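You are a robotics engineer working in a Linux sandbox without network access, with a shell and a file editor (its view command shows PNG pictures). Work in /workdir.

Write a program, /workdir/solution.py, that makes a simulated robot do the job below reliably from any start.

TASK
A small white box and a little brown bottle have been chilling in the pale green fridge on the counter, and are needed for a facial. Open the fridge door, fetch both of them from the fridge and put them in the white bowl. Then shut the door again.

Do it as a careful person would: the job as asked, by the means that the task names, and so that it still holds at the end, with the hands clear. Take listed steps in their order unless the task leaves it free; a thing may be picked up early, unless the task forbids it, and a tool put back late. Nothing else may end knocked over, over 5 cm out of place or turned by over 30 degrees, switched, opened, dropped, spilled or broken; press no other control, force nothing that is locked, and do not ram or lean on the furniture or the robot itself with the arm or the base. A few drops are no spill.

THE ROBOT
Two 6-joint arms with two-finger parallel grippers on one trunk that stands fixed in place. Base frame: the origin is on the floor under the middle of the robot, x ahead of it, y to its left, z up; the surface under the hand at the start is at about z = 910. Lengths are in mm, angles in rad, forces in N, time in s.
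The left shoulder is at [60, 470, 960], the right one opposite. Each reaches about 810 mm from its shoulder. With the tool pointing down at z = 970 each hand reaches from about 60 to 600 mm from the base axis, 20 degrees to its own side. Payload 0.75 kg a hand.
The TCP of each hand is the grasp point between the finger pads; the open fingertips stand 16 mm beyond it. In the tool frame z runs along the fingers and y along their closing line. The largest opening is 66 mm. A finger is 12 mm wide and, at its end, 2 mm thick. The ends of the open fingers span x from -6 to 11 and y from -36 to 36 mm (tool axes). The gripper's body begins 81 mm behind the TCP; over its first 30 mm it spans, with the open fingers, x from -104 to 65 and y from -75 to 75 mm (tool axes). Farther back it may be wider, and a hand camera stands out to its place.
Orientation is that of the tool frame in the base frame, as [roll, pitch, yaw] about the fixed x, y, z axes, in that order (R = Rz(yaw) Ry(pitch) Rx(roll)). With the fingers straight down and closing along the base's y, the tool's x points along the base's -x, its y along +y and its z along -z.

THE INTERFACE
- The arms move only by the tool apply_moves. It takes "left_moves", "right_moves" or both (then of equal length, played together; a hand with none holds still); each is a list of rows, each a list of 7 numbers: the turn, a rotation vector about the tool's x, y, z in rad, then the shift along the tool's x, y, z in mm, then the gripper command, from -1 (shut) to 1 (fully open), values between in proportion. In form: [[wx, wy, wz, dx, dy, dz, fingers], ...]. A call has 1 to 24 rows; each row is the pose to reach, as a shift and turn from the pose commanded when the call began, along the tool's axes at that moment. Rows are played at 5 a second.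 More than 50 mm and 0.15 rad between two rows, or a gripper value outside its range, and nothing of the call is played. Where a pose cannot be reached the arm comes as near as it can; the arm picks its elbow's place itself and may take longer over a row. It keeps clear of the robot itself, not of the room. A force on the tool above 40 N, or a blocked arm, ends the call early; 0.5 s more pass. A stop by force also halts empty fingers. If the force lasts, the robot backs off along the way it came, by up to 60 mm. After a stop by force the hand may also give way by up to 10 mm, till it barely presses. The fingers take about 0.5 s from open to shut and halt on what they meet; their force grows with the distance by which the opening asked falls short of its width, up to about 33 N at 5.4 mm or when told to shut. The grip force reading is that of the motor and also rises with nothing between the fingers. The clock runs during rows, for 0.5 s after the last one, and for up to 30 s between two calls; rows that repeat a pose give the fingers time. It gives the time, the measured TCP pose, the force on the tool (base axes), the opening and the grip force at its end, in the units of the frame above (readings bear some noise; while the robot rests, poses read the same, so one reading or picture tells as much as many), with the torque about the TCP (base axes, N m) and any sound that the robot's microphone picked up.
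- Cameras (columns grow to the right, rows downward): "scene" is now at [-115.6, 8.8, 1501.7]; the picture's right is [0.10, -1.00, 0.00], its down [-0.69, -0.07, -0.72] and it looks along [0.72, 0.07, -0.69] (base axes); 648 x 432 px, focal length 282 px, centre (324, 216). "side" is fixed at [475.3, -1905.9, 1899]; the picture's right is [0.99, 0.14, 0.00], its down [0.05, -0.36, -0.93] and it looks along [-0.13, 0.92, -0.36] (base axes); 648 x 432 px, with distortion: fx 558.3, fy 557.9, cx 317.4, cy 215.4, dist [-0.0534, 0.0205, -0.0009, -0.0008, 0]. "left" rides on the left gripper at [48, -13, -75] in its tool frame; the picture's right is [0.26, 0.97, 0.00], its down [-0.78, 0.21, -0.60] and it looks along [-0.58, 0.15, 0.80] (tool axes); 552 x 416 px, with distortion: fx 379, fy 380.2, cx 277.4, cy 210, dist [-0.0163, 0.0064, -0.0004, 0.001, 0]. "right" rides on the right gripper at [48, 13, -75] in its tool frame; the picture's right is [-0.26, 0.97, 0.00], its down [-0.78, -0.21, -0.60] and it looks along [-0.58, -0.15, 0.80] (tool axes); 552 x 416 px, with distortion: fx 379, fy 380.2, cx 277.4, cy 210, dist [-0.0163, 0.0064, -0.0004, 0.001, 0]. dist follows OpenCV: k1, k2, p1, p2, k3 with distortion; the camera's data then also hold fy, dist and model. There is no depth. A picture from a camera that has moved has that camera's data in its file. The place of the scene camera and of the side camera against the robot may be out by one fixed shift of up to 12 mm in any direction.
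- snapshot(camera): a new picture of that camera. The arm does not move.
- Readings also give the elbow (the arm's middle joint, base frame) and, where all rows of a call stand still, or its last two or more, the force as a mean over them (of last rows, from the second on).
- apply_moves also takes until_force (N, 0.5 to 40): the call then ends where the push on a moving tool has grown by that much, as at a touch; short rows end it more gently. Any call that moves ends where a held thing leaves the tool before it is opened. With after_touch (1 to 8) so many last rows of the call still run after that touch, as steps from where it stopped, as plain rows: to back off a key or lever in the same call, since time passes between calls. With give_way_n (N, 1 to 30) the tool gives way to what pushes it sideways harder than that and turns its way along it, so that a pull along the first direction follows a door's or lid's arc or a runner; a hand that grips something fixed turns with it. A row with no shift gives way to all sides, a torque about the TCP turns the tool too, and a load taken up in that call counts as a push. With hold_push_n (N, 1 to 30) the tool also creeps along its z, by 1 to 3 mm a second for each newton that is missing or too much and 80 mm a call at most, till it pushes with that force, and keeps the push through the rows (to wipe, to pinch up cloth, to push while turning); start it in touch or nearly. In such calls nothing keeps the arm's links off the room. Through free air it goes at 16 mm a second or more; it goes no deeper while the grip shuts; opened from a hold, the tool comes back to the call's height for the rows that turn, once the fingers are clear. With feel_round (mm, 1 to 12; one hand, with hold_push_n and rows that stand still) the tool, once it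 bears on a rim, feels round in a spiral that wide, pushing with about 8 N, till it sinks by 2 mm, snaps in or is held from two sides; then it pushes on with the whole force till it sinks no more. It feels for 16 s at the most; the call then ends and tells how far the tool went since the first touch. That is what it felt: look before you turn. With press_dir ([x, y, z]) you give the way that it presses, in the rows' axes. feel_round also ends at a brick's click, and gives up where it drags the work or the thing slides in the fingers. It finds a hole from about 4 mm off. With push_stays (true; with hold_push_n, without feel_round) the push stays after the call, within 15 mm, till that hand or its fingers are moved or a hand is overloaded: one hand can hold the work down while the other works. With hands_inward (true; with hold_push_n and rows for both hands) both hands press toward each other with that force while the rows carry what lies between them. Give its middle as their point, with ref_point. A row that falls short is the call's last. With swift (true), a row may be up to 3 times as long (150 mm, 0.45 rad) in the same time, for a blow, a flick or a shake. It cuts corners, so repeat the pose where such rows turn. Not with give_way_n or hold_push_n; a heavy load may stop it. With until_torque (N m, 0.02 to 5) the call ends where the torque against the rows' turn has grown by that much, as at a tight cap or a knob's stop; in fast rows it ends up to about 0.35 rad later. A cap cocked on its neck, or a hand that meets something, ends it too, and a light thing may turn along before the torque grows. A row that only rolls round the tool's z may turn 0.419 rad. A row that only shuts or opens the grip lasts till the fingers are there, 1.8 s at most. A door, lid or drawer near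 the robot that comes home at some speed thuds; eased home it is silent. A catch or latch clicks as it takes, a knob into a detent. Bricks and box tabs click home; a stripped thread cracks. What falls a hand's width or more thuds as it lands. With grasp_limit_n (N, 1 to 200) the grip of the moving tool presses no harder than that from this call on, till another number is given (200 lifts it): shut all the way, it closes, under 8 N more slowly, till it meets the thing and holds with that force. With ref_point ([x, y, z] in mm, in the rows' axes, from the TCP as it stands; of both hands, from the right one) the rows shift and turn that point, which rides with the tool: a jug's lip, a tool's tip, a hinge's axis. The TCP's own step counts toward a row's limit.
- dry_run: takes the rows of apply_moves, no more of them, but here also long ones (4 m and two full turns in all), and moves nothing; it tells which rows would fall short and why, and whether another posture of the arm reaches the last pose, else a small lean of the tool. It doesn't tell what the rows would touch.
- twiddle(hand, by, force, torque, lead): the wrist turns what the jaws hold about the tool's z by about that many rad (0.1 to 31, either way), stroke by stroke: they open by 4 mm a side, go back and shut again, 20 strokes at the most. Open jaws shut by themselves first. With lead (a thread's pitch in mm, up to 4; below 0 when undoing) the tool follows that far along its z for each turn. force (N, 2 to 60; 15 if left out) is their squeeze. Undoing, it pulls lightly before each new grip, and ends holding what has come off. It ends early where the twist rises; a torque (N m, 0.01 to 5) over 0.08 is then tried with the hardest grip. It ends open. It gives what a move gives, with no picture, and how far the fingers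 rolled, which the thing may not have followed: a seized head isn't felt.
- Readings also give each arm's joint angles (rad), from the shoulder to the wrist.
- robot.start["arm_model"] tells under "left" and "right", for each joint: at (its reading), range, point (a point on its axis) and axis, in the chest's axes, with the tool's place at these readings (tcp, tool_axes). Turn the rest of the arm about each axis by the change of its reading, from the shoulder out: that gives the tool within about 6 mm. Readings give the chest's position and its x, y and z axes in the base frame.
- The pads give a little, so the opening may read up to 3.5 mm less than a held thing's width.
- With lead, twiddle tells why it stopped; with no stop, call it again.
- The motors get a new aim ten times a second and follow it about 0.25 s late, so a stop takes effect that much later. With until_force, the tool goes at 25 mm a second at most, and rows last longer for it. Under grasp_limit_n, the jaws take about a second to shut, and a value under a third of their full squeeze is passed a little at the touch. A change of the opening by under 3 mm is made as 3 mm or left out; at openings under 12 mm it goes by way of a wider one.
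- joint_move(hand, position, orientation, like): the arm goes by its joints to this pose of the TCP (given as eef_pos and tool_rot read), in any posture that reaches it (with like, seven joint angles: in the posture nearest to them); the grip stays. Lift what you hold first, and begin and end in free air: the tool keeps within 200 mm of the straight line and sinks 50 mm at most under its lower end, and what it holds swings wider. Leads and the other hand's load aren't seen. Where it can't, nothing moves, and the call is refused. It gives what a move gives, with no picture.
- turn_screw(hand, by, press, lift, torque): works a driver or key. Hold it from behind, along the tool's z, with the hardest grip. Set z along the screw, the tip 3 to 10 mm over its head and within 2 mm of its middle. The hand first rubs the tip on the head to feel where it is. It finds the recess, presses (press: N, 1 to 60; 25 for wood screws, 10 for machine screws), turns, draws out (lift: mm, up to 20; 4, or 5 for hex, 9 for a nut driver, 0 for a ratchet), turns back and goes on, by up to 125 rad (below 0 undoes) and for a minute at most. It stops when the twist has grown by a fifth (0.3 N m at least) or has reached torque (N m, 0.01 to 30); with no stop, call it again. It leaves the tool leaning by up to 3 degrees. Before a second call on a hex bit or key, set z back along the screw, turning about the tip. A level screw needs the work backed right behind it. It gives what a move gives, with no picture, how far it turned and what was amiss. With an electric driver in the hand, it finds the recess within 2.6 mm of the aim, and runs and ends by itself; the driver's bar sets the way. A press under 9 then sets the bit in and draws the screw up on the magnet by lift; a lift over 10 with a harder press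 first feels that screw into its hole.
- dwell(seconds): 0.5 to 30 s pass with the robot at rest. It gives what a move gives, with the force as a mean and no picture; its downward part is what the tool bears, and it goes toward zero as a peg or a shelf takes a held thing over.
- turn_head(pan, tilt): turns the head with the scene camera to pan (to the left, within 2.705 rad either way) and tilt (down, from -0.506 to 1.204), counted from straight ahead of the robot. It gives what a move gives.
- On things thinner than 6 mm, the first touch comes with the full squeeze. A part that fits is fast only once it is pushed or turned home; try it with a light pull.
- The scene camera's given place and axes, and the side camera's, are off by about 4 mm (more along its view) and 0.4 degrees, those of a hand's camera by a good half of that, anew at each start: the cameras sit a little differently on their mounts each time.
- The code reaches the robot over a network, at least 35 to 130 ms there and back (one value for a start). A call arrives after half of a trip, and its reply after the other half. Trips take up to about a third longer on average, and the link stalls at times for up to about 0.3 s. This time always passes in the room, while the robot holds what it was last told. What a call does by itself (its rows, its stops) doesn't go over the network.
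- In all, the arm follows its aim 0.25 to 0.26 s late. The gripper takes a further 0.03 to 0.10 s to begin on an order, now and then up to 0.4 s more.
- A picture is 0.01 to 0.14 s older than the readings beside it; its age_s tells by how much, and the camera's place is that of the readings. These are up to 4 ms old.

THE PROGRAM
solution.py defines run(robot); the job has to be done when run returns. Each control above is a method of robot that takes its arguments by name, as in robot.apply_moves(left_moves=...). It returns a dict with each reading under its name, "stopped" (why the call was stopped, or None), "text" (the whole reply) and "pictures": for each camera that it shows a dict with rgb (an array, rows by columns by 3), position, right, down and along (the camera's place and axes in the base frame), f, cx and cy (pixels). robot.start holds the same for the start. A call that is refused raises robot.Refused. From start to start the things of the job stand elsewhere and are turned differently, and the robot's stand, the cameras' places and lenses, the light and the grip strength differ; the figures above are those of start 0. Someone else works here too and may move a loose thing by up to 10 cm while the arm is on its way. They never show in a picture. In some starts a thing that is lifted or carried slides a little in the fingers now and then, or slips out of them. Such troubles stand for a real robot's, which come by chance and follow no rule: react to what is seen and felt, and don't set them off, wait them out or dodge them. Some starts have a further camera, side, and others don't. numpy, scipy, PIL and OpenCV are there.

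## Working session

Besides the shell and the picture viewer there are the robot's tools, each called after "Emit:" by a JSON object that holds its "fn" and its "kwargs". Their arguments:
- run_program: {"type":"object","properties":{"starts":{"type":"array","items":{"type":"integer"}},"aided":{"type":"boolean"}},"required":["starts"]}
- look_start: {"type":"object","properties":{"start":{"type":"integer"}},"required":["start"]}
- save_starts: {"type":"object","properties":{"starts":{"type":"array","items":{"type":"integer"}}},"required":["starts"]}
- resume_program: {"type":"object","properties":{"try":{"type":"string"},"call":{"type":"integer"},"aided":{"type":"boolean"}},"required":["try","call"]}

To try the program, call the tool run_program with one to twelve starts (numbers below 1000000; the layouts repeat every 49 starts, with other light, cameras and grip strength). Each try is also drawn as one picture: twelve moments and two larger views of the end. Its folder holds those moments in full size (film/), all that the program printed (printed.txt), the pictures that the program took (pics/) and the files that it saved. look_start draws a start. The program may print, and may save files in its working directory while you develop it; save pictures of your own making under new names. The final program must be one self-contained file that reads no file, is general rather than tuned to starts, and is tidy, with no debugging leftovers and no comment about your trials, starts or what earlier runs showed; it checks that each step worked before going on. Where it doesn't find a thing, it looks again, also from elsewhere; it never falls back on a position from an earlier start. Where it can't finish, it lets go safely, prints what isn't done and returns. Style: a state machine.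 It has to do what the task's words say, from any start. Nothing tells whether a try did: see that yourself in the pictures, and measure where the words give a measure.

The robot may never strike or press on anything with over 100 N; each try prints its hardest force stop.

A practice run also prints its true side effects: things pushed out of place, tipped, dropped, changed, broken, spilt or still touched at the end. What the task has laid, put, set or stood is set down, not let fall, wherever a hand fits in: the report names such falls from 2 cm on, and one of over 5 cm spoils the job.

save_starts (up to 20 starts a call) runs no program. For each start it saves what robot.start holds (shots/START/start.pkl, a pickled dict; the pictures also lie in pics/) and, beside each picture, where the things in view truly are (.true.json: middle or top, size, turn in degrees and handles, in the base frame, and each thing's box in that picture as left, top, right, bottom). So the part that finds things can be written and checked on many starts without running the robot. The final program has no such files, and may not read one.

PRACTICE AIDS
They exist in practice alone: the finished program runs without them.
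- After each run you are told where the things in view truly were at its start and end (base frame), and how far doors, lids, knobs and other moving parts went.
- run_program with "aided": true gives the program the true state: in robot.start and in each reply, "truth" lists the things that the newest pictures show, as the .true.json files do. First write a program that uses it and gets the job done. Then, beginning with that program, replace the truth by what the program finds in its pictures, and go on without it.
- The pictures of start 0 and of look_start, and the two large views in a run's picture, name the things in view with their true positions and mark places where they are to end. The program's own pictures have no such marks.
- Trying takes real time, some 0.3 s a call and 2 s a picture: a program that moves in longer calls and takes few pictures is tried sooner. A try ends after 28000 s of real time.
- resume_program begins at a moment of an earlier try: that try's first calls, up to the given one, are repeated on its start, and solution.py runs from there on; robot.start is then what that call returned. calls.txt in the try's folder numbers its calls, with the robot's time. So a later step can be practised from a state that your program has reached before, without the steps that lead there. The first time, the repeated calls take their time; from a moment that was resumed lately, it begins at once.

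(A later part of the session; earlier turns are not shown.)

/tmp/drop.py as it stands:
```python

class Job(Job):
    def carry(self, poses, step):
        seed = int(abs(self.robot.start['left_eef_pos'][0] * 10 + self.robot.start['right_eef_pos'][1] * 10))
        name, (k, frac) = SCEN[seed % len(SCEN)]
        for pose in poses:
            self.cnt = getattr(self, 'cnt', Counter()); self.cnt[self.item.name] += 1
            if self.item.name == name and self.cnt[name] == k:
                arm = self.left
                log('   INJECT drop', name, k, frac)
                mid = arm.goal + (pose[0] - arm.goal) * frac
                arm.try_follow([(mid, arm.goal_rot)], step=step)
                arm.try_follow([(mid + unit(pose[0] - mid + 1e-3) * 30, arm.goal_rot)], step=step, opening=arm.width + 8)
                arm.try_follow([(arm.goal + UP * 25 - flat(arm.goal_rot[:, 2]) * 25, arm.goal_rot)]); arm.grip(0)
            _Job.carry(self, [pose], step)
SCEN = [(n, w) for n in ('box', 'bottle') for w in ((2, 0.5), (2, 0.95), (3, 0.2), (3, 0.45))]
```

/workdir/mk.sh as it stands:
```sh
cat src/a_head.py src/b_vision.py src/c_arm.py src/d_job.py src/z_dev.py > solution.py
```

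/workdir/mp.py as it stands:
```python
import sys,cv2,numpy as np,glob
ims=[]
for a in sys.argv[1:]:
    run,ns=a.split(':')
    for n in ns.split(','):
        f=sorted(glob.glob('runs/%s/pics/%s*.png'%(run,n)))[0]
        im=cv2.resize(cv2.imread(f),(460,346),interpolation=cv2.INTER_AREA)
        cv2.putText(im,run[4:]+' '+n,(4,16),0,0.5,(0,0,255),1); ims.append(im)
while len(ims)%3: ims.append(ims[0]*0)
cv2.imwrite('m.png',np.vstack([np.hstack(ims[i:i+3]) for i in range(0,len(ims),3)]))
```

```bash
cd /workdir && sh mk.sh && cat /tmp/drop.py >> solution.py && echo "SCEN = [('bottle', w) for w in ((3, 0.1), (3, 0.2), (3, 0.3), (3, 0.4))]" >> solution.py && tail -3 solution.py
```

```text
            _Job.carry(self, [pose], step)
SCEN = [(n, w) for n in ('box', 'bottle') for w in ((2, 0.5), (2, 0.95), (3, 0.2), (3, 0.45))]
SCEN = [('bottle', w) for w in ((3, 0.1), (3, 0.2), (3, 0.3), (3, 0.4))]
```

Emit:
{"fn": "run_program", "kwargs": {"starts": [2,7,11,16,21,26,30,35,38,44], "aided": true}}

```text
start 2: the program ran to its end; ended at 280 s after 210 calls; force stops 0; side effects: none; picture: runs/080_start2/film.png
truly, at the start (base frame, mm): skincare fridge door middle [463.0, -49.0, 1070.0], turned to 0.0 degrees (shut 0.0, open 115.0); manicure soak bowl middle [403.0, 282.0, 938.0], turned -23.0 degrees; coconut oil bottle middle [430.0, 510.0, 979.0], turned -90.0 degrees; cooling globe middle [400.0, 410.0, 972.0], turned 90.0 degrees; almond oil bottle middle [430.0, 610.0, 979.0], turned -90.0 degrees; cooling globe middle [520.0, 410.0, 972.0], turned 90.0 degrees; teal wax pot middle [400.0, 730.0, 954.0], turned 90.0 degrees; jade roller stone middle [550.0, 295.0, 921.0], turned to 1.6 degrees (shut 0.0, open 360.0); skincare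 fridge middle [620.0, -50.0, 1065.0], turned -90.0 degrees; massage oil warmer power switch middle [626.0, 555.0, 945.0], turned to -10.0 degrees (shut -10.0, open 10.0); jade roller middle [550.0, 233.0, 918.0], turned 180.0 degrees; massage oil warmer middle [680.0, 550.0, 965.0], turned -90.0 degrees
truly, at the end (base frame, mm): skincare fridge door middle [462.0, -51.0, 1070.0], turned to 0.0 degrees (shut 0.0, open 115.0); lavender oil bottle middle [430.0, 275.0, 960.0], turned -159.0 degrees; manicure soak bowl middle [403.0, 282.0, 938.0], turned -23.0 degrees; eye gel box middle [388.0, 288.0, 966.0], turned 90.0 degrees; coconut oil bottle middle [430.0, 510.0, 979.0], turned -90.0 degrees; cooling globe middle [400.0, 410.0, 972.0], turned 90.0 degrees; almond oil bottle middle [430.0, 610.0, 979.0], turned -90.0 degrees; cooling globe middle [520.0, 410.0, 972.0], turned 90.0 degrees; teal wax pot middle [400.0, 730.0, 954.0], turned 90.0 degrees; jade roller stone middle [550.0, 295.0, 921.0], turned to 1.6 degrees (shut 0.0, open 360.0)
truly, parts that move: skincare fridge door turns from 0 (shut) to 115 (open) degrees: 0 at the start, 0 to 96.8 on the way, 0 at the end; jade roller stone turns from 0 (shut) to 360 (open) degrees: 1.6 at the start, 1.6 to 1.6 on the way, 1.6 at the end; massage oil warmer power switch turns from -10 (shut) to 10 (open) degrees: -10 at the start, -10 to -10 on the way, -10 at the end; right warming counter cupboard door turns from 0 (shut) to 94 (open) degrees: 0 at the start, 0 to 0 on the way, 0 at the end
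lift: the bottle slipped out of the fingers
lift: the bottle slipped out of the fingers
Both are in the bowl and the door is shut.

start 7: the program ran to its end; ended at 130 s after 112 calls; force stops 0; side effects: none; picture: runs/080_start7/film.png
truly, at the start (base frame, mm): skincare fridge door middle [463.0, -49.0, 1070.0], turned to 0.0 degrees (shut 0.0, open 115.0); manicure soak bowl middle [341.0, 279.0, 938.0], turned -6.0 degrees; coconut oil bottle middle [430.0, 510.0, 979.0], turned -90.0 degrees; cooling globe middle [400.0, 410.0, 972.0], turned 90.0 degrees; almond oil bottle middle [430.0, 610.0, 979.0], turned -90.0 degrees; cooling globe middle [520.0, 410.0, 972.0], turned 90.0 degrees; teal wax pot middle [400.0, 730.0, 954.0], turned 90.0 degrees; skincare fridge middle [620.0, -50.0, 1065.0], turned -90.0 degrees; jade roller stone middle [550.0, 295.0, 921.0], turned to 1.6 degrees (shut 0.0, open 360.0); massage oil warmer power switch middle [626.0, 555.0, 945.0], turned to -10.0 degrees (shut -10.0, open 10.0); jade roller middle [550.0, 233.0, 918.0], turned -180.0 degrees; massage oil warmer middle [680.0, 550.0, 965.0], turned -90.0 degrees
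truly, at the end (base frame, mm): skincare fridge door middle [461.0, -52.0, 1070.0], turned to 0.0 degrees (shut 0.0, open 115.0); manicure soak bowl middle [341.0, 279.0, 938.0], turned -6.0 degrees; coconut oil bottle middle [430.0, 510.0, 979.0], turned -90.0 degrees; cooling globe middle [400.0, 410.0, 972.0], turned 90.0 degrees; almond oil bottle middle [430.0, 610.0, 979.0], turned -90.0 degrees; cooling globe middle [520.0, 410.0, 972.0], turned 90.0 degrees; teal wax pot middle [400.0, 730.0, 954.0], turned 90.0 degrees; jade roller stone middle [550.0, 295.0, 921.0], turned to 1.6 degrees (shut 0.0, open 360.0)
truly, parts that move: skincare fridge door turns from 0 (shut) to 115 (open) degrees: 0 at the start, 0 to 0.1 on the way, 0 at the end; jade roller stone turns from 0 (shut) to 360 (open) degrees: 1.6 at the start, 1.6 to 1.6 on the way, 1.6 at the end; massage oil warmer power switch turns from -10 (shut) to 10 (open) degrees: -10 at the start, -10 to -10 on the way, -10 at the end
open_door: the handle is not between the fingers
open_door: the handle is not between the fingers
open_door: the handle is not between the fingers
open_door: the handle is not between the fingers
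Not done: the bottle is not in the bowl; the box is not in the bowl

start 11: the program ran to its end; ended at 221 s after 181 calls; force stops 0; side effects: none; picture: runs/080_start11/film.png
truly, at the start (base frame, mm): skincare fridge door middle [463.0, -49.0, 1070.0], turned to 0.0 degrees (shut 0.0, open 115.0); manicure soak bowl middle [343.0, 292.0, 938.0], turned 12.0 degrees; coconut oil bottle middle [430.0, 510.0, 979.0], turned -90.0 degrees; cooling globe middle [400.0, 410.0, 972.0], turned 90.0 degrees; almond oil bottle middle [430.0, 610.0, 979.0], turned -90.0 degrees; cooling globe middle [520.0, 410.0, 972.0], turned 90.0 degrees; teal wax pot middle [400.0, 730.0, 954.0], turned 90.0 degrees; jade roller stone middle [550.0, 295.0, 921.0], turned to 1.6 degrees (shut 0.0, open 360.0); massage oil warmer power switch middle [626.0, 555.0, 945.0], turned to -10.0 degrees (shut -10.0, open 10.0); jade roller middle [550.0, 233.0, 918.0], turned 180.0 degrees; massage oil warmer middle [680.0, 550.0, 965.0], turned -90.0 degrees
truly, at the end (base frame, mm): skincare fridge door middle [459.0, -43.0, 1070.0], turned to 0.0 degrees (shut 0.0, open 115.0); lavender oil bottle middle [365.0, 297.0, 960.0], turned -170.0 degrees; manicure soak bowl middle [343.0, 292.0, 938.0], turned 12.0 degrees; eye gel box middle [321.0, 296.0, 966.0], turned 79.0 degrees; coconut oil bottle middle [430.0, 510.0, 979.0], turned -90.0 degrees; cooling globe middle [400.0, 410.0, 972.0], turned 90.0 degrees; almond oil bottle middle [430.0, 610.0, 979.0], turned -90.0 degrees; cooling globe middle [520.0, 410.0, 972.0], turned 90.0 degrees; teal wax pot middle [400.0, 730.0, 954.0], turned 90.0 degrees; skincare fridge power switch middle [522.0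, -185.0, 960.0], turned to -10.0 degrees (shut -10.0, open 10.0); jade roller stone middle [550.0, 295.0, 921.0], turned to 1.6 degrees (shut 0.0, open 360.0)
truly, parts that move: skincare fridge door turns from 0 (shut) to 115 (open) degrees: 0 at the start, 0 to 95.9 on the way, 0 at the end; jade roller stone turns from 0 (shut) to 360 (open) degrees: 1.6 at the start, 1.6 to 1.6 on the way, 1.6 at the end; massage oil warmer power switch turns from -10 (shut) to 10 (open) degrees: -10 at the start, -10 to -10 on the way, -10 at the end; skincare fridge power switch turns from -10 (shut) to 10 (open) degrees: -10 at the start, -10 to -10 on the way, -10 at the end; right warming counter cupboard door turns from 0 (shut) to 94 (open) degrees: 0 at the start, 0 to 0 on the way, 0 at the end
lift: the bottle slipped out of the fingers
Both are in the bowl and the door is shut.

start 16: the program ran to its end; ended at 258 s after 197 calls; force stops 0; side effects: none; picture: runs/080_start16/film.png
truly, at the start (base frame, mm): skincare fridge door middle [513.0, 1.0, 1070.0], turned to 0.0 degrees (shut 0.0, open 115.0); manicure soak bowl middle [454.0, 329.0, 938.0], turned -149.0 degrees; skincare fridge middle [670.0, 0.0, 1065.0], turned -90.0 degrees; jade roller middle [600.0, 283.0, 918.0], turned 180.0 degrees
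truly, at the end (base frame, mm): skincare fridge door middle [512.0, 1.0, 1070.0], turned to 0.0 degrees (shut 0.0, open 115.0); manicure soak bowl middle [454.0, 329.0, 938.0], turned -150.0 degrees; eye gel box middle [437.0, 326.0, 966.0], turned 102.0 degrees; cooling globe middle [450.0, 460.0, 972.0], turned 90.0 degrees; coconut oil bottle middle [480.0, 560.0, 979.0], turned -90.0 degrees; almond oil bottle middle [480.0, 660.0, 979.0], turned -90.0 degrees; cooling globe middle [570.0, 460.0, 972.0], turned 90.0 degrees; jade roller stone middle [600.0, 345.0, 921.0], turned to 1.6 degrees (shut 0.0, open 360.0)
truly, parts that move: skincare fridge door turns from 0 (shut) to 115 (open) degrees: 0 at the start, 0 to 93.2 on the way, 0 at the end; jade roller stone turns from 0 (shut) to 360 (open) degrees: 1.6 at the start, 1.6 to 1.6 on the way, 1.6 at the end; massage oil warmer power switch turns from -10 (shut) to 10 (open) degrees: -10 at the start, -10 to -10 on the way, -10 at the end; skincare fridge power switch turns from -10 (shut) to 10 (open) degrees: -10 at the start, -10 to -10 on the way, -10 at the end
lift: the bottle slipped out of the fingers
Both are in the bowl and the door is shut.

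start 21: the program ran to its end; ended at 229 s after 179 calls; force stops 0; side effects: none; picture: runs/080_start21/film.png
truly, at the start (base frame, mm): skincare fridge door middle [463.0, -49.0, 1070.0], turned to 0.0 degrees (shut 0.0, open 115.0); manicure soak bowl middle [428.0, 245.0, 938.0], turned 172.0 degrees; coconut oil bottle middle [430.0, 510.0, 979.0], turned -90.0 degrees; cooling globe middle [400.0, 410.0, 972.0], turned 90.0 degrees; almond oil bottle middle [430.0, 610.0, 979.0], turned -90.0 degrees; cooling globe middle [520.0, 410.0, 972.0], turned 90.0 degrees; teal wax pot middle [400.0, 730.0, 954.0], turned 90.0 degrees; jade roller stone middle [550.0, 295.0, 921.0], turned to 1.6 degrees (shut 0.0, open 360.0); massage oil warmer power switch middle [626.0, 555.0, 945.0], turned to -10.0 degrees (shut -10.0, open 10.0); jade roller middle [550.0, 233.0, 918.0], turned 180.0 degrees; massage oil warmer middle [680.0, 550.0, 965.0], turned -90.0 degrees
truly, at the end (base frame, mm): skincare fridge door middle [463.0, -48.0, 1070.0], turned to 0.0 degrees (shut 0.0, open 115.0); lavender oil bottle middle [451.0, 241.0, 961.0], turned -24.0 degrees; manicure soak bowl middle [428.0, 245.0, 938.0], turned 172.0 degrees; eye gel box middle [412.0, 240.0, 966.0], turned 102.0 degrees; coconut oil bottle middle [430.0, 510.0, 979.0], turned -90.0 degrees; cooling globe middle [400.0, 410.0, 972.0], turned 90.0 degrees; almond oil bottle middle [430.0, 610.0, 979.0], turned -90.0 degrees; cooling globe middle [520.0, 410.0, 972.0], turned 90.0 degrees; teal wax pot middle [400.0, 730.0, 954.0], turned 90.0 degrees; jade roller stone middle [550.0, 295.0, 921.0], turned to 1.6 degrees (shut 0.0, open 360.0)
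truly, parts that move: skincare fridge door turns from 0 (shut) to 115 (open) degrees: 0 at the start, 0 to 97.8 on the way, 0 at the end; jade roller stone turns from 0 (shut) to 360 (open) degrees: 1.6 at the start, 1.6 to 1.6 on the way, 1.6 at the end; massage oil warmer power switch turns from -10 (shut) to 10 (open) degrees: -10 at the start, -10 to -10 on the way, -10 at the end
lift: the bottle slipped out of the fingers
Both are in the bowl and the door is shut.

start 26: the program ran to its end; ended at 317 s after 269 calls; force stops 0; side effects: none; picture: runs/080_start26/film.png
truly, at the start (base frame, mm): skincare fridge door middle [563.0, 51.0, 1070.0], turned to 0.0 degrees (shut 0.0, open 115.0); manicure soak bowl middle [487.0, 214.0, 938.0], turned 103.0 degrees; cooling globe middle [500.0, 510.0, 972.0], turned 90.0 degrees
truly, at the end (base frame, mm): skincare fridge door middle [562.0, 51.0, 1070.0], turned to 0.0 degrees (shut 0.0, open 115.0); lavender oil bottle middle [469.0, 250.0, 959.0], turned 97.0 degrees; manicure soak bowl middle [467.0, 258.0, 938.0], turned 100.0 degrees; eye gel box middle [511.0, 256.0, 968.0], turned 88.0 degrees; cooling globe middle [500.0, 510.0, 972.0], turned 90.0 degrees; coconut oil bottle middle [530.0, 610.0, 979.0], turned -90.0 degrees; almond oil bottle middle [530.0, 710.0, 979.0], turned -90.0 degrees; cooling globe middle [620.0, 510.0, 972.0], turned 90.0 degrees
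truly, parts that move: skincare fridge door turns from 0 (shut) to 115 (open) degrees: 0 at the start, 0 to 98.2 on the way, 0 at the end; jade roller stone turns from 0 (shut) to 360 (open) degrees: 1.6 at the start, 1.6 to 1.6 on the way, 1.6 at the end
lift: the bottle slipped out of the fingers
pick: the bottle isn't where it seemed to be
search: I can't find the bottle
search: I can't find the bottle
Both are in the bowl and the door is shut.

start 30: the program ran to its end; ended at 220 s after 181 calls; force stops 0; side effects: none; picture: runs/080_start30/film.png
truly, at the start (base frame, mm): skincare fridge door middle [463.0, -49.0, 1070.0], turned to 0.0 degrees (shut 0.0, open 115.0); manicure soak bowl middle [323.0, 245.0, 938.0], turned 78.0 degrees; cooling globe middle [400.0, 410.0, 972.0], turned 90.0 degrees; jade roller middle [550.0, 233.0, 918.0], turned -180.0 degrees; skincare fridge middle [620.0, -50.0, 1065.0], turned -90.0 degrees; jade roller stone middle [550.0, 295.0, 921.0], turned to 1.6 degrees (shut 0.0, open 360.0)
truly, at the end (base frame, mm): skincare fridge door middle [461.0, -46.0, 1070.0], turned to 0.0 degrees (shut 0.0, open 115.0); lavender oil bottle middle [342.0, 240.0, 960.0], turned 47.0 degrees; manicure soak bowl middle [323.0, 245.0, 938.0], turned 78.0 degrees; eye gel box middle [306.0, 248.0, 966.0], turned 79.0 degrees; coconut oil bottle middle [430.0, 510.0, 979.0], turned -90.0 degrees; cooling globe middle [400.0, 410.0, 972.0], turned 90.0 degrees; almond oil bottle middle [430.0, 610.0, 979.0], turned -90.0 degrees; cooling globe middle [520.0, 410.0, 972.0], turned 90.0 degrees; teal wax pot middle [400.0, 730.0, 954.0], turned 90.0 degrees; jade roller stone middle [550.0, 295.0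, 921.0], turned to 1.6 degrees (shut 0.0, open 360.0); skincare fridge power switch middle [526.0, -187.0, 960.0], turned to -10.0 degrees (shut -10.0, open 10.0)
truly, parts that move: skincare fridge door turns from 0 (shut) to 115 (open) degrees: 0 at the start, 0 to 95.8 on the way, 0 at the end; jade roller stone turns from 0 (shut) to 360 (open) degrees: 1.6 at the start, 1.6 to 1.6 on the way, 1.6 at the end; skincare fridge power switch turns from -10 (shut) to 10 (open) degrees: -10 at the start, -10 to -10 on the way, -10 at the end; massage oil warmer power switch turns from -10 (shut) to 10 (open) degrees: -10 at the start, -10 to -10 on the way, -10 at the end
lift: the bottle slipped out of the fingers
Both are in the bowl and the door is shut.

start 35: the program ran to its end; ended at 230 s after 183 calls; force stops 0; side effects: none; picture: runs/080_start35/film.png
truly, at the start (base frame, mm): skincare fridge door middle [463.0, -49.0, 1070.0], turned to 0.0 degrees (shut 0.0, open 115.0); manicure soak bowl middle [361.0, 287.0, 938.0], turned -175.0 degrees; skincare fridge power switch middle [530.0, -189.0, 960.0], turned to -10.0 degrees (shut -10.0, open 10.0); cooling globe middle [400.0, 410.0, 972.0], turned 90.0 degrees; jade roller middle [550.0, 233.0, 918.0], turned 180.0 degrees; skincare fridge middle [620.0, -50.0, 1065.0], turned -90.0 degrees; jade roller stone middle [550.0, 295.0, 921.0], turned to 1.6 degrees (shut 0.0, open 360.0)
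truly, at the end (base frame, mm): skincare fridge door middle [461.0, -48.0, 1070.0], turned to 0.0 degrees (shut 0.0, open 115.0); lavender oil bottle middle [381.0, 286.0, 961.0], turned -132.0 degrees; manicure soak bowl middle [361.0, 287.0, 938.0], turned -175.0 degrees; eye gel box middle [345.0, 284.0, 966.0], turned 90.0 degrees; coconut oil bottle middle [430.0, 510.0, 979.0], turned -90.0 degrees; cooling globe middle [400.0, 410.0, 972.0], turned 90.0 degrees; almond oil bottle middle [430.0, 610.0, 979.0], turned -90.0 degrees; cooling globe middle [520.0, 410.0, 972.0], turned 90.0 degrees; teal wax pot middle [400.0, 730.0, 954.0], turned 90.0 degrees; jade roller stone middle [550.0, 295.0, 921.0], turned to 1.6 degrees (shut 0.0, open 360.0); skincare fridge power switch middle [529.0, -188.0, 960.0], turned to -10.0 degrees (shut -10.0, open 10.0)
truly, parts that move: skincare fridge door turns from 0 (shut) to 115 (open) degrees: 0 at the start, 0 to 97.3 on the way, 0 at the end; skincare fridge power switch turns from -10 (shut) to 10 (open) degrees: -10 at the start, -10 to -10 on the way, -10 at the end; jade roller stone turns from 0 (shut) to 360 (open) degrees: 1.6 at the start, 1.6 to 1.6 on the way, 1.6 at the end; massage oil warmer power switch turns from -10 (shut) to 10 (open) degrees: -10 at the start, -10 to -10 on the way, -10 at the end; right warming counter cupboard door turns from 0 (shut) to 94 (open) degrees: 0 at the start, 0 to 0 on the way, 0 at the end
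lift: the bottle slipped out of the fingers
Both are in the bowl and the door is shut.

start 38: the program ran to its end; ended at 248 s after 198 calls; force stops 0; side effects: none; picture: runs/080_start38/film.png
truly, at the start (base frame, mm): skincare fridge door middle [513.0, 1.0, 1070.0], turned to 0.0 degrees (shut 0.0, open 115.0); lavender oil bottle middle [550.0, 45.0, 1005.0], turned 90.0 degrees; manicure soak bowl middle [487.0, 308.0, 938.0], turned 2.0 degrees; eye gel box middle [550.0, -20.0, 1010.0], turned 90.0 degrees; skincare fridge middle [670.0, 0.0, 1065.0], turned -90.0 degrees; cooling globe middle [450.0, 460.0, 972.0], turned 90.0 degrees
truly, at the end (base frame, mm): skincare fridge door middle [512.0, 2.0, 1070.0], turned to 0.0 degrees (shut 0.0, open 115.0); lavender oil bottle middle [510.0, 306.0, 960.0], turned -154.0 degrees; manicure soak bowl middle [487.0, 308.0, 938.0], turned 2.0 degrees; eye gel box middle [473.0, 303.0, 966.0], turned 102.0 degrees; cooling globe middle [450.0, 460.0, 972.0], turned 90.0 degrees; coconut oil bottle middle [480.0, 560.0, 979.0], turned -90.0 degrees; almond oil bottle middle [480.0, 660.0, 979.0], turned -90.0 degrees; cooling globe middle [570.0, 460.0, 972.0], turned 90.0 degrees; jade roller stone middle [600.0, 345.0, 921.0], turned to 1.6 degrees (shut 0.0, open 360.0)
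truly, parts that move: skincare fridge door turns from 0 (shut) to 115 (open) degrees: 0 at the start, 0 to 96.2 on the way, 0 at the end; jade roller stone turns from 0 (shut) to 360 (open) degrees: 1.6 at the start, 1.6 to 1.6 on the way, 1.6 at the end; skincare fridge power switch turns from -10 (shut) to 10 (open) degrees: -10 at the start, -10 to -10 on the way, -10 at the end; massage oil warmer power switch turns from -10 (shut) to 10 (open) degrees: -10 at the start, -10 to -10 on the way, -10 at the end
lift: the bottle slipped out of the fingers
Both are in the bowl and the door is shut.

start 44: the program ran to its end; ended at 232 s after 188 calls; force stops 5, the hardest at 40 N; side effects: none; picture: runs/080_start44/film.png
truly, at the start (base frame, mm): skincare fridge door middle [513.0, -99.0, 1070.0], turned to 0.0 degrees (shut 0.0, open 115.0); manicure soak bowl middle [376.0, 141.0, 938.0], turned -4.0 degrees; coconut oil bottle middle [480.0, 460.0, 979.0], turned -90.0 degrees; almond oil bottle middle [480.0, 560.0, 979.0], turned -90.0 degrees; cooling globe middle [450.0, 360.0, 972.0], turned 90.0 degrees; teal wax pot middle [450.0, 680.0, 954.0], turned 90.0 degrees; cooling globe middle [570.0, 360.0, 972.0], turned 90.0 degrees; skincare fridge middle [670.0, -100.0, 1065.0], turned -90.0 degrees; massage oil warmer power switch middle [676.0, 505.0, 945.0], turned to -10.0 degrees (shut -10.0, open 10.0); jade roller stone middle [600.0, 245.0, 921.0], turned to 1.6 degrees (shut 0.0, open 360.0)
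truly, at the end (base frame, mm): skincare fridge door middle [511.0, -96.0, 1070.0], turned to 0.0 degrees (shut 0.0, open 115.0); lavender oil bottle middle [400.0, 134.0, 960.0], turned -33.0 degrees; manicure soak bowl middle [376.0, 141.0, 938.0], turned -4.0 degrees; eye gel box middle [357.0, 142.0, 966.0], turned 104.0 degrees; coconut oil bottle middle [480.0, 460.0, 979.0], turned -90.0 degrees; cooling globe middle [450.0, 360.0, 972.0], turned 90.0 degrees; almond oil bottle middle [480.0, 560.0, 979.0], turned -90.0 degrees; teal wax pot middle [450.0, 680.0, 954.0], turned 90.0 degrees; cooling globe middle [570.0, 360.0, 972.0], turned 90.0 degrees; skincare fridge power switch middle [577.0, -237.0, 960.0], turned to -10.0 degrees (shut -10.0, open 10.0)
truly, parts that move: skincare fridge door turns from 0 (shut) to 115 (open) degrees: 0 at the start, 0 to 100.2 on the way, 0 at the end; massage oil warmer power switch turns from -10 (shut) to 10 (open) degrees: -10 at the start, -10 to -10 on the way, -10 at the end; jade roller stone turns from 0 (shut) to 360 (open) degrees: 1.6 at the start, 1.6 to 1.6 on the way, 1.6 at the end; skincare fridge power switch turns from -10 (shut) to 10 (open) degrees: -10 at the start, -10 to -10 on the way, -10 at the end
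lift: the bottle slipped out of the fingers
Both are in the bowl and the door is shut.
```

```bash
cd /workdir && cut -c1-260 runs/080_start7/log.txt | sed -e 's/ q \[[^]]*\]//' | sed -e 's/bowl \[[^|]*|//' | cut -c1-190 | sed -n 1,100p; ls runs/080_start7/pics | grep png | tr '\n' ' '
```

```text
== survey
1 survey.park.travel l t1 at [ 261.2  450.4 1203.3] err [1.2 0.4 3.3] lead [0. 0. 4.] F [ 7.1  1.3 12.1] w 66.1 gf 0.1 
2 survey.park.travel r t3 at [ 261.  -452.2 1204. ] err [ 1.  -2.2  4. ] lead [0. 0. 4.] F [ 6.8  1.9 12.6] w 66.1 gf 0.1 
4 survey.overviews.overview SNAP scene door [463, -49, 1070] 0.0 |  fridge [620, -50, 1065] -90.0 |
   fridge [628.5 -41.1 910. ] -0.0 q0.99 s0.65
   see_bowl [352.5 291.6 910. ] q1.00 s0.69
5 survey.travel.joint_move l t7 at [ 280.5  297.9 1200.3] err [  20.5 -152.1    0.3] lead [0. 0. 4.] F [ 2.7 -7.1  8.6] w 66.1 gf 0.0 
6 survey.sight_bowl l t9 at [ 306.7  297.2 1073.7] err [-1.1  0.6  3.7] lead [0. 0. 4.] F [-2.8 -1.3  6.6] w 66.1 gf 0.1 
7 survey.sight_bowl.overview SNAP scene door [463, -49, 1070] 0.0 |  fridge [620, -50, 1065] -90.0 |
   see_bowl [352.4 289.8 910. ] q0.91 s0.60
8 survey.sight_bowl.look SNAP left door [463, -49, 1070] 0.0 |  fridge [620, -50, 1065] -90.0 |
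   spot_bowl [ -1.1 -13.3   9.6] [ 8.9 -4.2  0. ] q1.00
9 survey.withdraw l t11 at [ 307.3  296.  1132.4] err [-0.5 -0.6 -7.6] lead [0. 0. 4.] F [ 2.   0.1 -9. ] w 66.1 gf 0.0 
10 survey.withdraw.travel l t12 at [ 278.8  300.7 1196.1] err [-1.2  0.7 -3.9] lead [0. 0. 4.] F [ 0.8  5.4 -9.7] w 66.1 gf 0.1 
== clear_way
   lack -134.4
== open_door
11 park.travel.joint_move l t14 at [ 259.2  450.4 1200.2] err [-20.8 150.4   0.2] lead [0. 0. 4.] F [ -6.5  -0.7 -13.6] w 66.1 gf 0.2 
   far look 230 leeway 22
12 open_door.take_handle.sight_handle l t17 at [ 307.   251.7 1079.2] err [-0.6  0.9  4.2] lead [0. 0. 4.] F [0.6 2.1 7.6] w 66.1 gf 0.1 
13 take_handle.sight_handle.look SNAP left door [463, -49, 1070] 0.0 |  fridge [620, -50, 1065] -90.0 |
   handle far [-33.3 -23.  -27.6] q1.25
14 open_door.take_handle.sight_handle l t20 at [ 351.3  120.2 1085.1] err [-1.5  3.  -4.4] lead [0. 0. 4.] F [-8.1 10.6 -4.1] w 66.1 gf 0.0 
15 take_handle.sight_handle.settle l t20 at [ 353.2  118.2 1089.5] err [0.4 1.  0. ] lead [ 1.2 -2.4  7.5] F [-8.7  8.1 -3.8] w 66.1 gf 0.1 
16 take_handle.sight_handle.look SNAP left door [463, -49, 1070] 0.0 |  fridge [620, -50, 1065] -90.0 |
   handle near [-20.5 -13.6 -12.1] q1.15 shift [-21.4 -12.6  -9.7]
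17 open_door.take_handle.sight_handle l t22 at [ 381.    97.  1059.3] err [-2.1 -1.2 -0.5] lead [ 1.2 -2.4  7.5] F [-10.7   8.7  -1.1] w 66.1 gf 0.0 
18 take_handle.sight_handle.look SNAP left door [463, -49, 1070] 0.0 |  fridge [620, -50, 1065] -90.0 |
   handle near [-22.3 -18.7 -11.2] q1.00 shift [-24.9 -15.2  -9. ]
19 open_door.take_handle l t24 at [ 392.6   71.  1041.9] err [-0.5  1.1 -1.1] lead [ 1.2 -2.4  7.5] F [-9.4 10.5 -0.3] w 26.9 gf 0.1 
20 open_door.take_handle l t25 at [ 405.8   54.4 1030.3] err [ 1.2  2.8 -0.2] lead [ 1.2 -2.4  7.5] F [-9.4 12.3  1.7] w 27.4 gf 1.4 
21 open_door.take_handle.grip l t26 at [ 410.6   57.2 1029.6] err [ 6.   5.6 -0.9] lead [ 1.2 -2.4  7.5] F [-8.2 13.6  2. ] w 12.9 gf 29.4 
   anchor [3.5 5.6 0. ] shift [-21.4  -9.6  -9. ] angle 0.0
22 open_door.unlatch.overview SNAP scene door [462, -50, 1070] -0.0 |  fridge [620, -50, 1065] -90.0 |
   see_cabinet [630.3 -42.9 910. ] 0.6 q0.71 s0.34
23 open_door.unlatch.draw_steadily l t27 at [ 410.2   57.2 1029.8] err [ 0.9 -1.5 -0.7] lead [0.  0.  7.5] F [ 6.2 -8.5  1.5] w 12.9 gf 29.7 
   advance 0.4 R 10.5 T 0.8 draw 2.0 swivel 0.0
24 open_door.unlatch.draw_steadily l t28 at [ 410.2   57.3 1029.8] err [ 1.9 -2.6 -0.7] lead [0.  0.  7.5] F [  9.9 -12.    2.9] w 12.9 gf 29.6 
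   advance 0.4 R 15.6 T 0.2 draw 3.6 swivel 0.0
25 open_door.unlatch.draw_steadily l t29 at [ 410.1   57.4 1029.8] err [ 4.4 -1.6 -0.7] lead [0.  0.  7.5] F [ 16.1 -11.9   1.9] w 12.9 gf 29.8 
   advance 0.5 R 19.5 T -4.6 draw 4.6 swivel -0.3
26 open_door.unlatch.draw_steadily l t29 at [ 410.1   57.2 1029.6] err [ 6.7 -0.6 -0.9] lead [0.  0.  7.5] F [ 15.3 -13.2   1.2] w 12.9 gf 30.4 
   advance 0.5 R 20.0 T -3.1 draw 5.1 swivel -0.5
27 open_door.unlatch.draw_steadily l t30 at [ 410.    57.2 1029.7] err [8.9 0.8 2. ] lead [0.  0.  7.5] F [ 19.9 -14.8   4.9] w 12.9 gf 29.7 
   advance 0.6 R 24.2 T -5.6 draw 5.8 swivel -0.8
28 open_door.unlatch.draw_steadily l t31 at [ 409.8   57.2 1029.8] err [10.6  2.5  4.9] lead [0.  0.  7.5] F [ 18.  -11.6   4.1] w 12.9 gf 29.6 
   advance 0.8 R 20.5 T -6.2 draw 6.1 swivel -1.1
29 open_door.unlatch.draw_steadily l t32 at [ 409.6   57.7 1029.7] err [12.8  4.1  7.6] lead [0.  0.  7.5] F [ 18.  -11.5   3.8] w 12.6 gf 29.9 
   advance 1.0 R 20.4 T -6.3 draw 7.1 swivel -1.4
30 open_door.unlatch.draw_steadily l t33 at [ 409.2   58.  1029.6] err [15.1  5.2 10.3] lead [0.  0.  7.5] F [ 24.1 -11.7   7.3] w 12.6 gf 29.8 
   advance 1.4 R 24.5 T -10.8 draw 8.5 swivel -1.7
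31 open_door.unlatch.draw_steadily l t34 at [ 408.6   58.3 1029.3] err [16.8  6.6 12.7] lead [0.  0.  7.5] F [ 25.2 -10.4   7.1] w 12.3 gf 30.1 
   advance 2.0 R 24.2 T -12.5 draw 9.4 swivel -1.9
32 open_door.unlatch.draw_steadily l t34 at [ 408.1   58.5 1029.2] err [18.9  7.7 15.4] lead [0.  0.  7.5] F [24.5 -9.6  9.4] w 12.3 gf 29.8 
   advance 2.5 R 23.2 T -12.5 draw 10.5 swivel -2.2
33 open_door.unlatch.draw_steadily l t35 at [ 407.1   59.6 1028.7] err [18.8  7.6 14.8] lead [0.  0.  7.5] F [ 23.8 -10.4   7.2] w 12.0 gf 29.9 
   advance 3.5 R 23.3 T -11.4 draw 12.1 swivel -2.2
34 open_door.unlatch.draw_steadily l t36 at [ 406.6   60.5 1028.1] err [19.4  7.2 14.2] lead [0.  0.  7.5] F [ 25.8 -12.3   8.1] w 11.8 gf 30.1 
   advance 4.0 R 26.1 T -11.7 draw 13.7 swivel -2.2
35 open_door.unlatch.draw_steadily l t37 at [ 396.8   59.7 1021.9] err [12.3  7.   8. ] lead [0.  0.  7.5] F [ 4.7 -2.3  0.3] w 0.0 gf 20.8 
   advance 13.8 R 4.8 T -2.1 draw 14.9 swivel -2.5
36 open_door.unlatch.draw_steadily l t38 at [ 383.4   53.1 1017.6] err [-2.1  6.3 -4.5] lead [0.  0.  7.5] F [-4.2  2.7 -2.1] w 0.0 gf 21.4 STOP stopped in row 1 (left hand): the held thing 
37 open_door.unlatch.draw_steadily l t39 at [ 382.9   51.1 1018.6] err [ 0.7  1.2 -8.5] lead [0.  0.  7.5] F [-1.1 -0.1 -7.8] w 0.0 gf 20.9 
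38 open_door.unlatch l t40 at [ 380.6   50.5 1027.1] err [ 3.2 -0.6 -3.4] lead [0.  0.  7.5] F [ 6.5 -7.6 -3.7] w 0.0 gf 21.2 
!! open_door: the handle is not between the fingers
== regain_door
39 regain_door.leave_handle.relax l t41 at [ 380.4   49.7 1028.1] err [-0.2 -0.8 -2.4] lead [0.  0.  7.5] F [-2.5  4.3 -8.5] w 0.0 gf 20.6 
40 regain_door.leave_handle.grip l t42 at [ 380.2   49.6 1029.4] err [-0.4 -0.9 -1.1] lead [0.  0.  7.5] F [-1.4 -0.2 -5.1] w 31.9 gf 0.0 
41 regain_door.leave_handle l t45 at [ 335.5  112.4 1144.9] err [ 1.3  0.7 -2.5] lead [0.  0.  7.5] F [-0.9 -0.4 -9.3] w 31.9 gf 0.0 
42 park.travel.joint_move l t47 at [ 263.2  448.8 1196.7] err [-71.  337.1  49.3] lead [0. 0. 4.] F [ 0.8 -1.5 -9.3] w 31.9 gf 0.0 
43 regain_door.park.travel l t48 at [ 262.7  449.2 1197.1] err [ 2.7 -0.8 -2.9] lead [0. 0. 4.] F [ 0.6 -1.8 -6.6] w 66.1 gf 0.1 
44 regain_door.park.travel r t49 at [ 259.7 -454.5 1202.9] err [-0.3 -4.5  2.9] lead [0. 0. 4.] F [0.3 0.5 0.4] w 66.1 gf 0.0 
45 see_door.overviews.overview SNAP scene door [462, -50, 1070] 0.0 |  fridge [620, -50, 1065] -90.0 |
   see_door [ 458.8 -174.1  910.1] 0.1 q0.71 free [ 460.  -174.7  910. ] 0.6 q0.71
   see_bowl [352.2 291.5 910. ] q1.00 s0.69
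== clear_way
   lack -136.0
== open_door
46 take_handle.park.travel l t50 at [ 262.6  449.3 1197.6] err [ 2.6 -0.7 -2.4] lead [0. 0. 4.] F [ 1.2 -1.1 -5.2] w 66.1 gf 0.2 
   far look 230 leeway 22
47 open_door.take_handle.sight_handle l t53 at [ 287.2  254.2 1080.4] err [-0.2 -0.3  5.4] lead [0. 0. 4.] F [0.7 2.1 7.4] w 66.1 gf 0.2 
48 take_handle.sight_handle.look SNAP left door [462, -50, 1070] 0.0 |  fridge [620, -50, 1065] -90.0 |
   handle far [-32.9 -25.2 -27.6] q1.27
49 open_door.take_handle.sight_handle l t56 at [ 351.4  115.5 1085.8] err [-1.8  0.5 -3.7] lead [0. 0. 4.] F [-4.3  7.  -1.8] w 66.1 gf 0.0 
50 take_handle.sight_handle.settle l t57 at [ 351.9  114.6 1088.5] err [-1.3 -0.4 -1. ] lead [ 1.5 -0.4  7. ] F [-8.4  6.8 -6. ] w 66.1 gf 0.1 
51 take_handle.sight_handle.look SNAP left door [462, -50, 1070] 0.0 |  fridge [620, -50, 1065] -90.0 |
   handle near [-17.5 -20.3 -11.6] q1.21 shift [-21.8 -15.4  -9.3]
52 open_door.take_handle.sight_handle l t58 at [ 380.2   95.8 1058.8] err [-2.4  0.4 -1.4] lead [ 1.5 -0.4  7. ] F [-10.1   9.   -0.8] w 66.1 gf 0.1 
53 take_handle.sight_handle.settle l t59 at [ 383.    94.8 1060. ] err [ 0.4 -0.6 -0.2] lead [ 3.4 -0.7  8.1] F [-12.2   6.7  -3.1] w 66.1 gf 0.1 
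54 take_handle.sight_handle.look SNAP left door [462, -50, 1070] 0.0 |  fridge [620, -50, 1065] -90.0 |
   handle near [-21.8 -21.9 -10.8] q1.05 shift [-24.9 -17.6  -8.6]
55 open_door.take_handle l t61 at [ 393.9   70.3 1041.8] err [ 0.8  2.8 -1.6] lead [ 3.4 -0.7  8.1] F [-9.3  9.7 -0.6] w 26.9 gf 0.0 
56 open_door.take_handle.settle l t62 at [ 394.1   67.4 1044.2] err [ 1.  -0.1  0.8] lead [ 2.7 -3.   9.3] F [-9.  10.8 -1.4] w 26.9 gf 0.1 
57 open_door.take_handle l t63 at [ 406.9   51.5 1032.2] err [2.4 2.4 1.3] lead [ 2.7 -3.   9.3] F [-9.  10.5  1.2] w 27.2 gf 0.4 
58 open_door.take_handle.grip l t64 at [ 411.7   53.9 1031. ] err [7.2 4.8 0.1] lead [ 2.7 -3.   9.3] F [-3.9 11.7  0.7] w 12.9 gf 30.3 
   anchor [4.7 4.8 0. ] shift [-20.3 -12.9  -8.6] angle 0.0
59 open_door.unlatch.overview SNAP scene door [462, -51, 1070] -0.0 |  fridge [620, -50, 1065] -89.0 |
   see_cabinet [630.4 -43.6 910. ] 1.2 q0.71 s0.35
60 open_door.unlatch.tug l t66 at [ 378.    57.9 1006.2] err [ 0.3 -1.9 -8.4] lead [0.  0.  9.3] F [-3.3  0.7  0.3] w 0.0 gf 22.8 STOP stopped in row 2 (left hand): the held thing left the t
61 open_door.unlatch l t68 at [ 379.4   48.9 1025.3] err [ 0.9  1.1 -5.5] lead [0.  0.  9.3] F [  0.9   1.1 -10.2] w 0.0 gf 22.6 
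000_left.png 000_right.png 000_scene.png 004_scene.png 007_scene.png 008_left.png 014_left.png 017_left.png 020_left.png 024_scene.png 050_scene.png 053_left.png 057_left.png 060_left.png 066_scene.png 077_scene.png 080_left.png 084_left.png 087_left.png 092_scene.png 103_scene.png 106_left.png 110_left.png 113_left.png 118_scene.png 128_scene.png 
```

```bash
cd /workdir && python3 mp.py 080_start7:014,017,020,024,060,113 && cut -c1-260 runs/080_start7/log.txt | sed -e 's/ q \[[^]]*\]//' | sed -e 's/bowl \[[^|]*|//' | cut -c1-170 | sed -n 101,200p | grep -E "handle (far|near)|take_handle.grip|anchor|tug|take_handle l"; ls -d runs/*_start7 runs/*_start56 runs/*_start105 2>/dev/null | tr '\n' ' '
```

```text
   handle far [-33.7 -25.6 -26.5] q1.22
   handle near [-24.1 -13.5 -12.4] q1.23 shift [-22.3 -15.5 -10. ]
   handle near [-23.5 -20.9 -11.4] q0.91 shift [-22.3 -15.5 -10. ]
78 open_door.take_handle l t88 at [ 395.9   69.6 1041.4] err [ 0.2 -0.  -0.6] lead [ 2.4 -2.8 10.7] F [-10.5  10.3  -0.7] w 26.9 gf 0.1 
79 open_door.take_handle l t90 at [ 407.4   52.1 1029.4] err [ 0.2  0.9 -0.1] lead [ 2.4 -2.8 10.7] F [-9.8  9.6  0.9] w 26.9 gf 0.0 
80 open_door.take_handle.grip l t91 at [ 411.    54.  1029.7] err [3.8 2.8 0.2] lead [ 2.4 -2.8 10.7] F [-12.1  15.8   0.7] w 12.9 gf 29.6 
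   anchor [1.3 2.8 0. ] shift [-21.  -12.8 -10. ] angle 0.0
82 open_door.unlatch.tug l t93 at [ 376.    59.  1005.7] err [ 2.9 -1.8 -7.7] lead [ 0.   0.  10.7] F [-2.5  1.4  0.2] w 0.0 gf 23.5 STOP stopped in row 2 (left hand): th
   handle far [-33.9 -26.2 -27. ] q1.22
   handle near [-23.3 -14.1 -12. ] q1.23 shift [-22.  -15.7  -9.6]
   handle near [-23.5 -21.9 -11.2] q1.01 shift [-25.9 -18.5  -9. ]
100 open_door.take_handle l t115 at [ 393.9   67.5 1042.8] err [ 1.8  0.9 -0.2] lead [ 3.7 -2.2  8. ] F [-9.2 11.9 -0.8] w 26.9 gf 0.1 
101 open_door.take_handle l t116 at [ 406.    50.3 1030.3] err [ 2.4  2.  -0.2] lead [ 3.7 -2.2  8. ] F [-9.9 12.2  2.3] w 27.2 gf 0.5 
102 open_door.take_handle.grip l t117 at [ 411.    52.8 1029.8] err [ 7.4  4.5 -0.7] lead [ 3.7 -2.2  8. ] F [-4.  10.9  0.7] w 13.2 gf 29.9 
   anchor [4.9 4.5 0. ] shift [-21. -14.  -9.] angle 0.0
104 open_door.unlatch.tug l t119 at [ 370.4   58.7 1005.6] err [ 1.3 -1.7 -8.8] lead [0. 0. 8.] F [-3.1  1.  -0.6] w 0.0 gf 23.2 STOP stopped in row 2 (left hand): the he
runs/019_start7 runs/020_start7 runs/021_start7 runs/080_start7 
```

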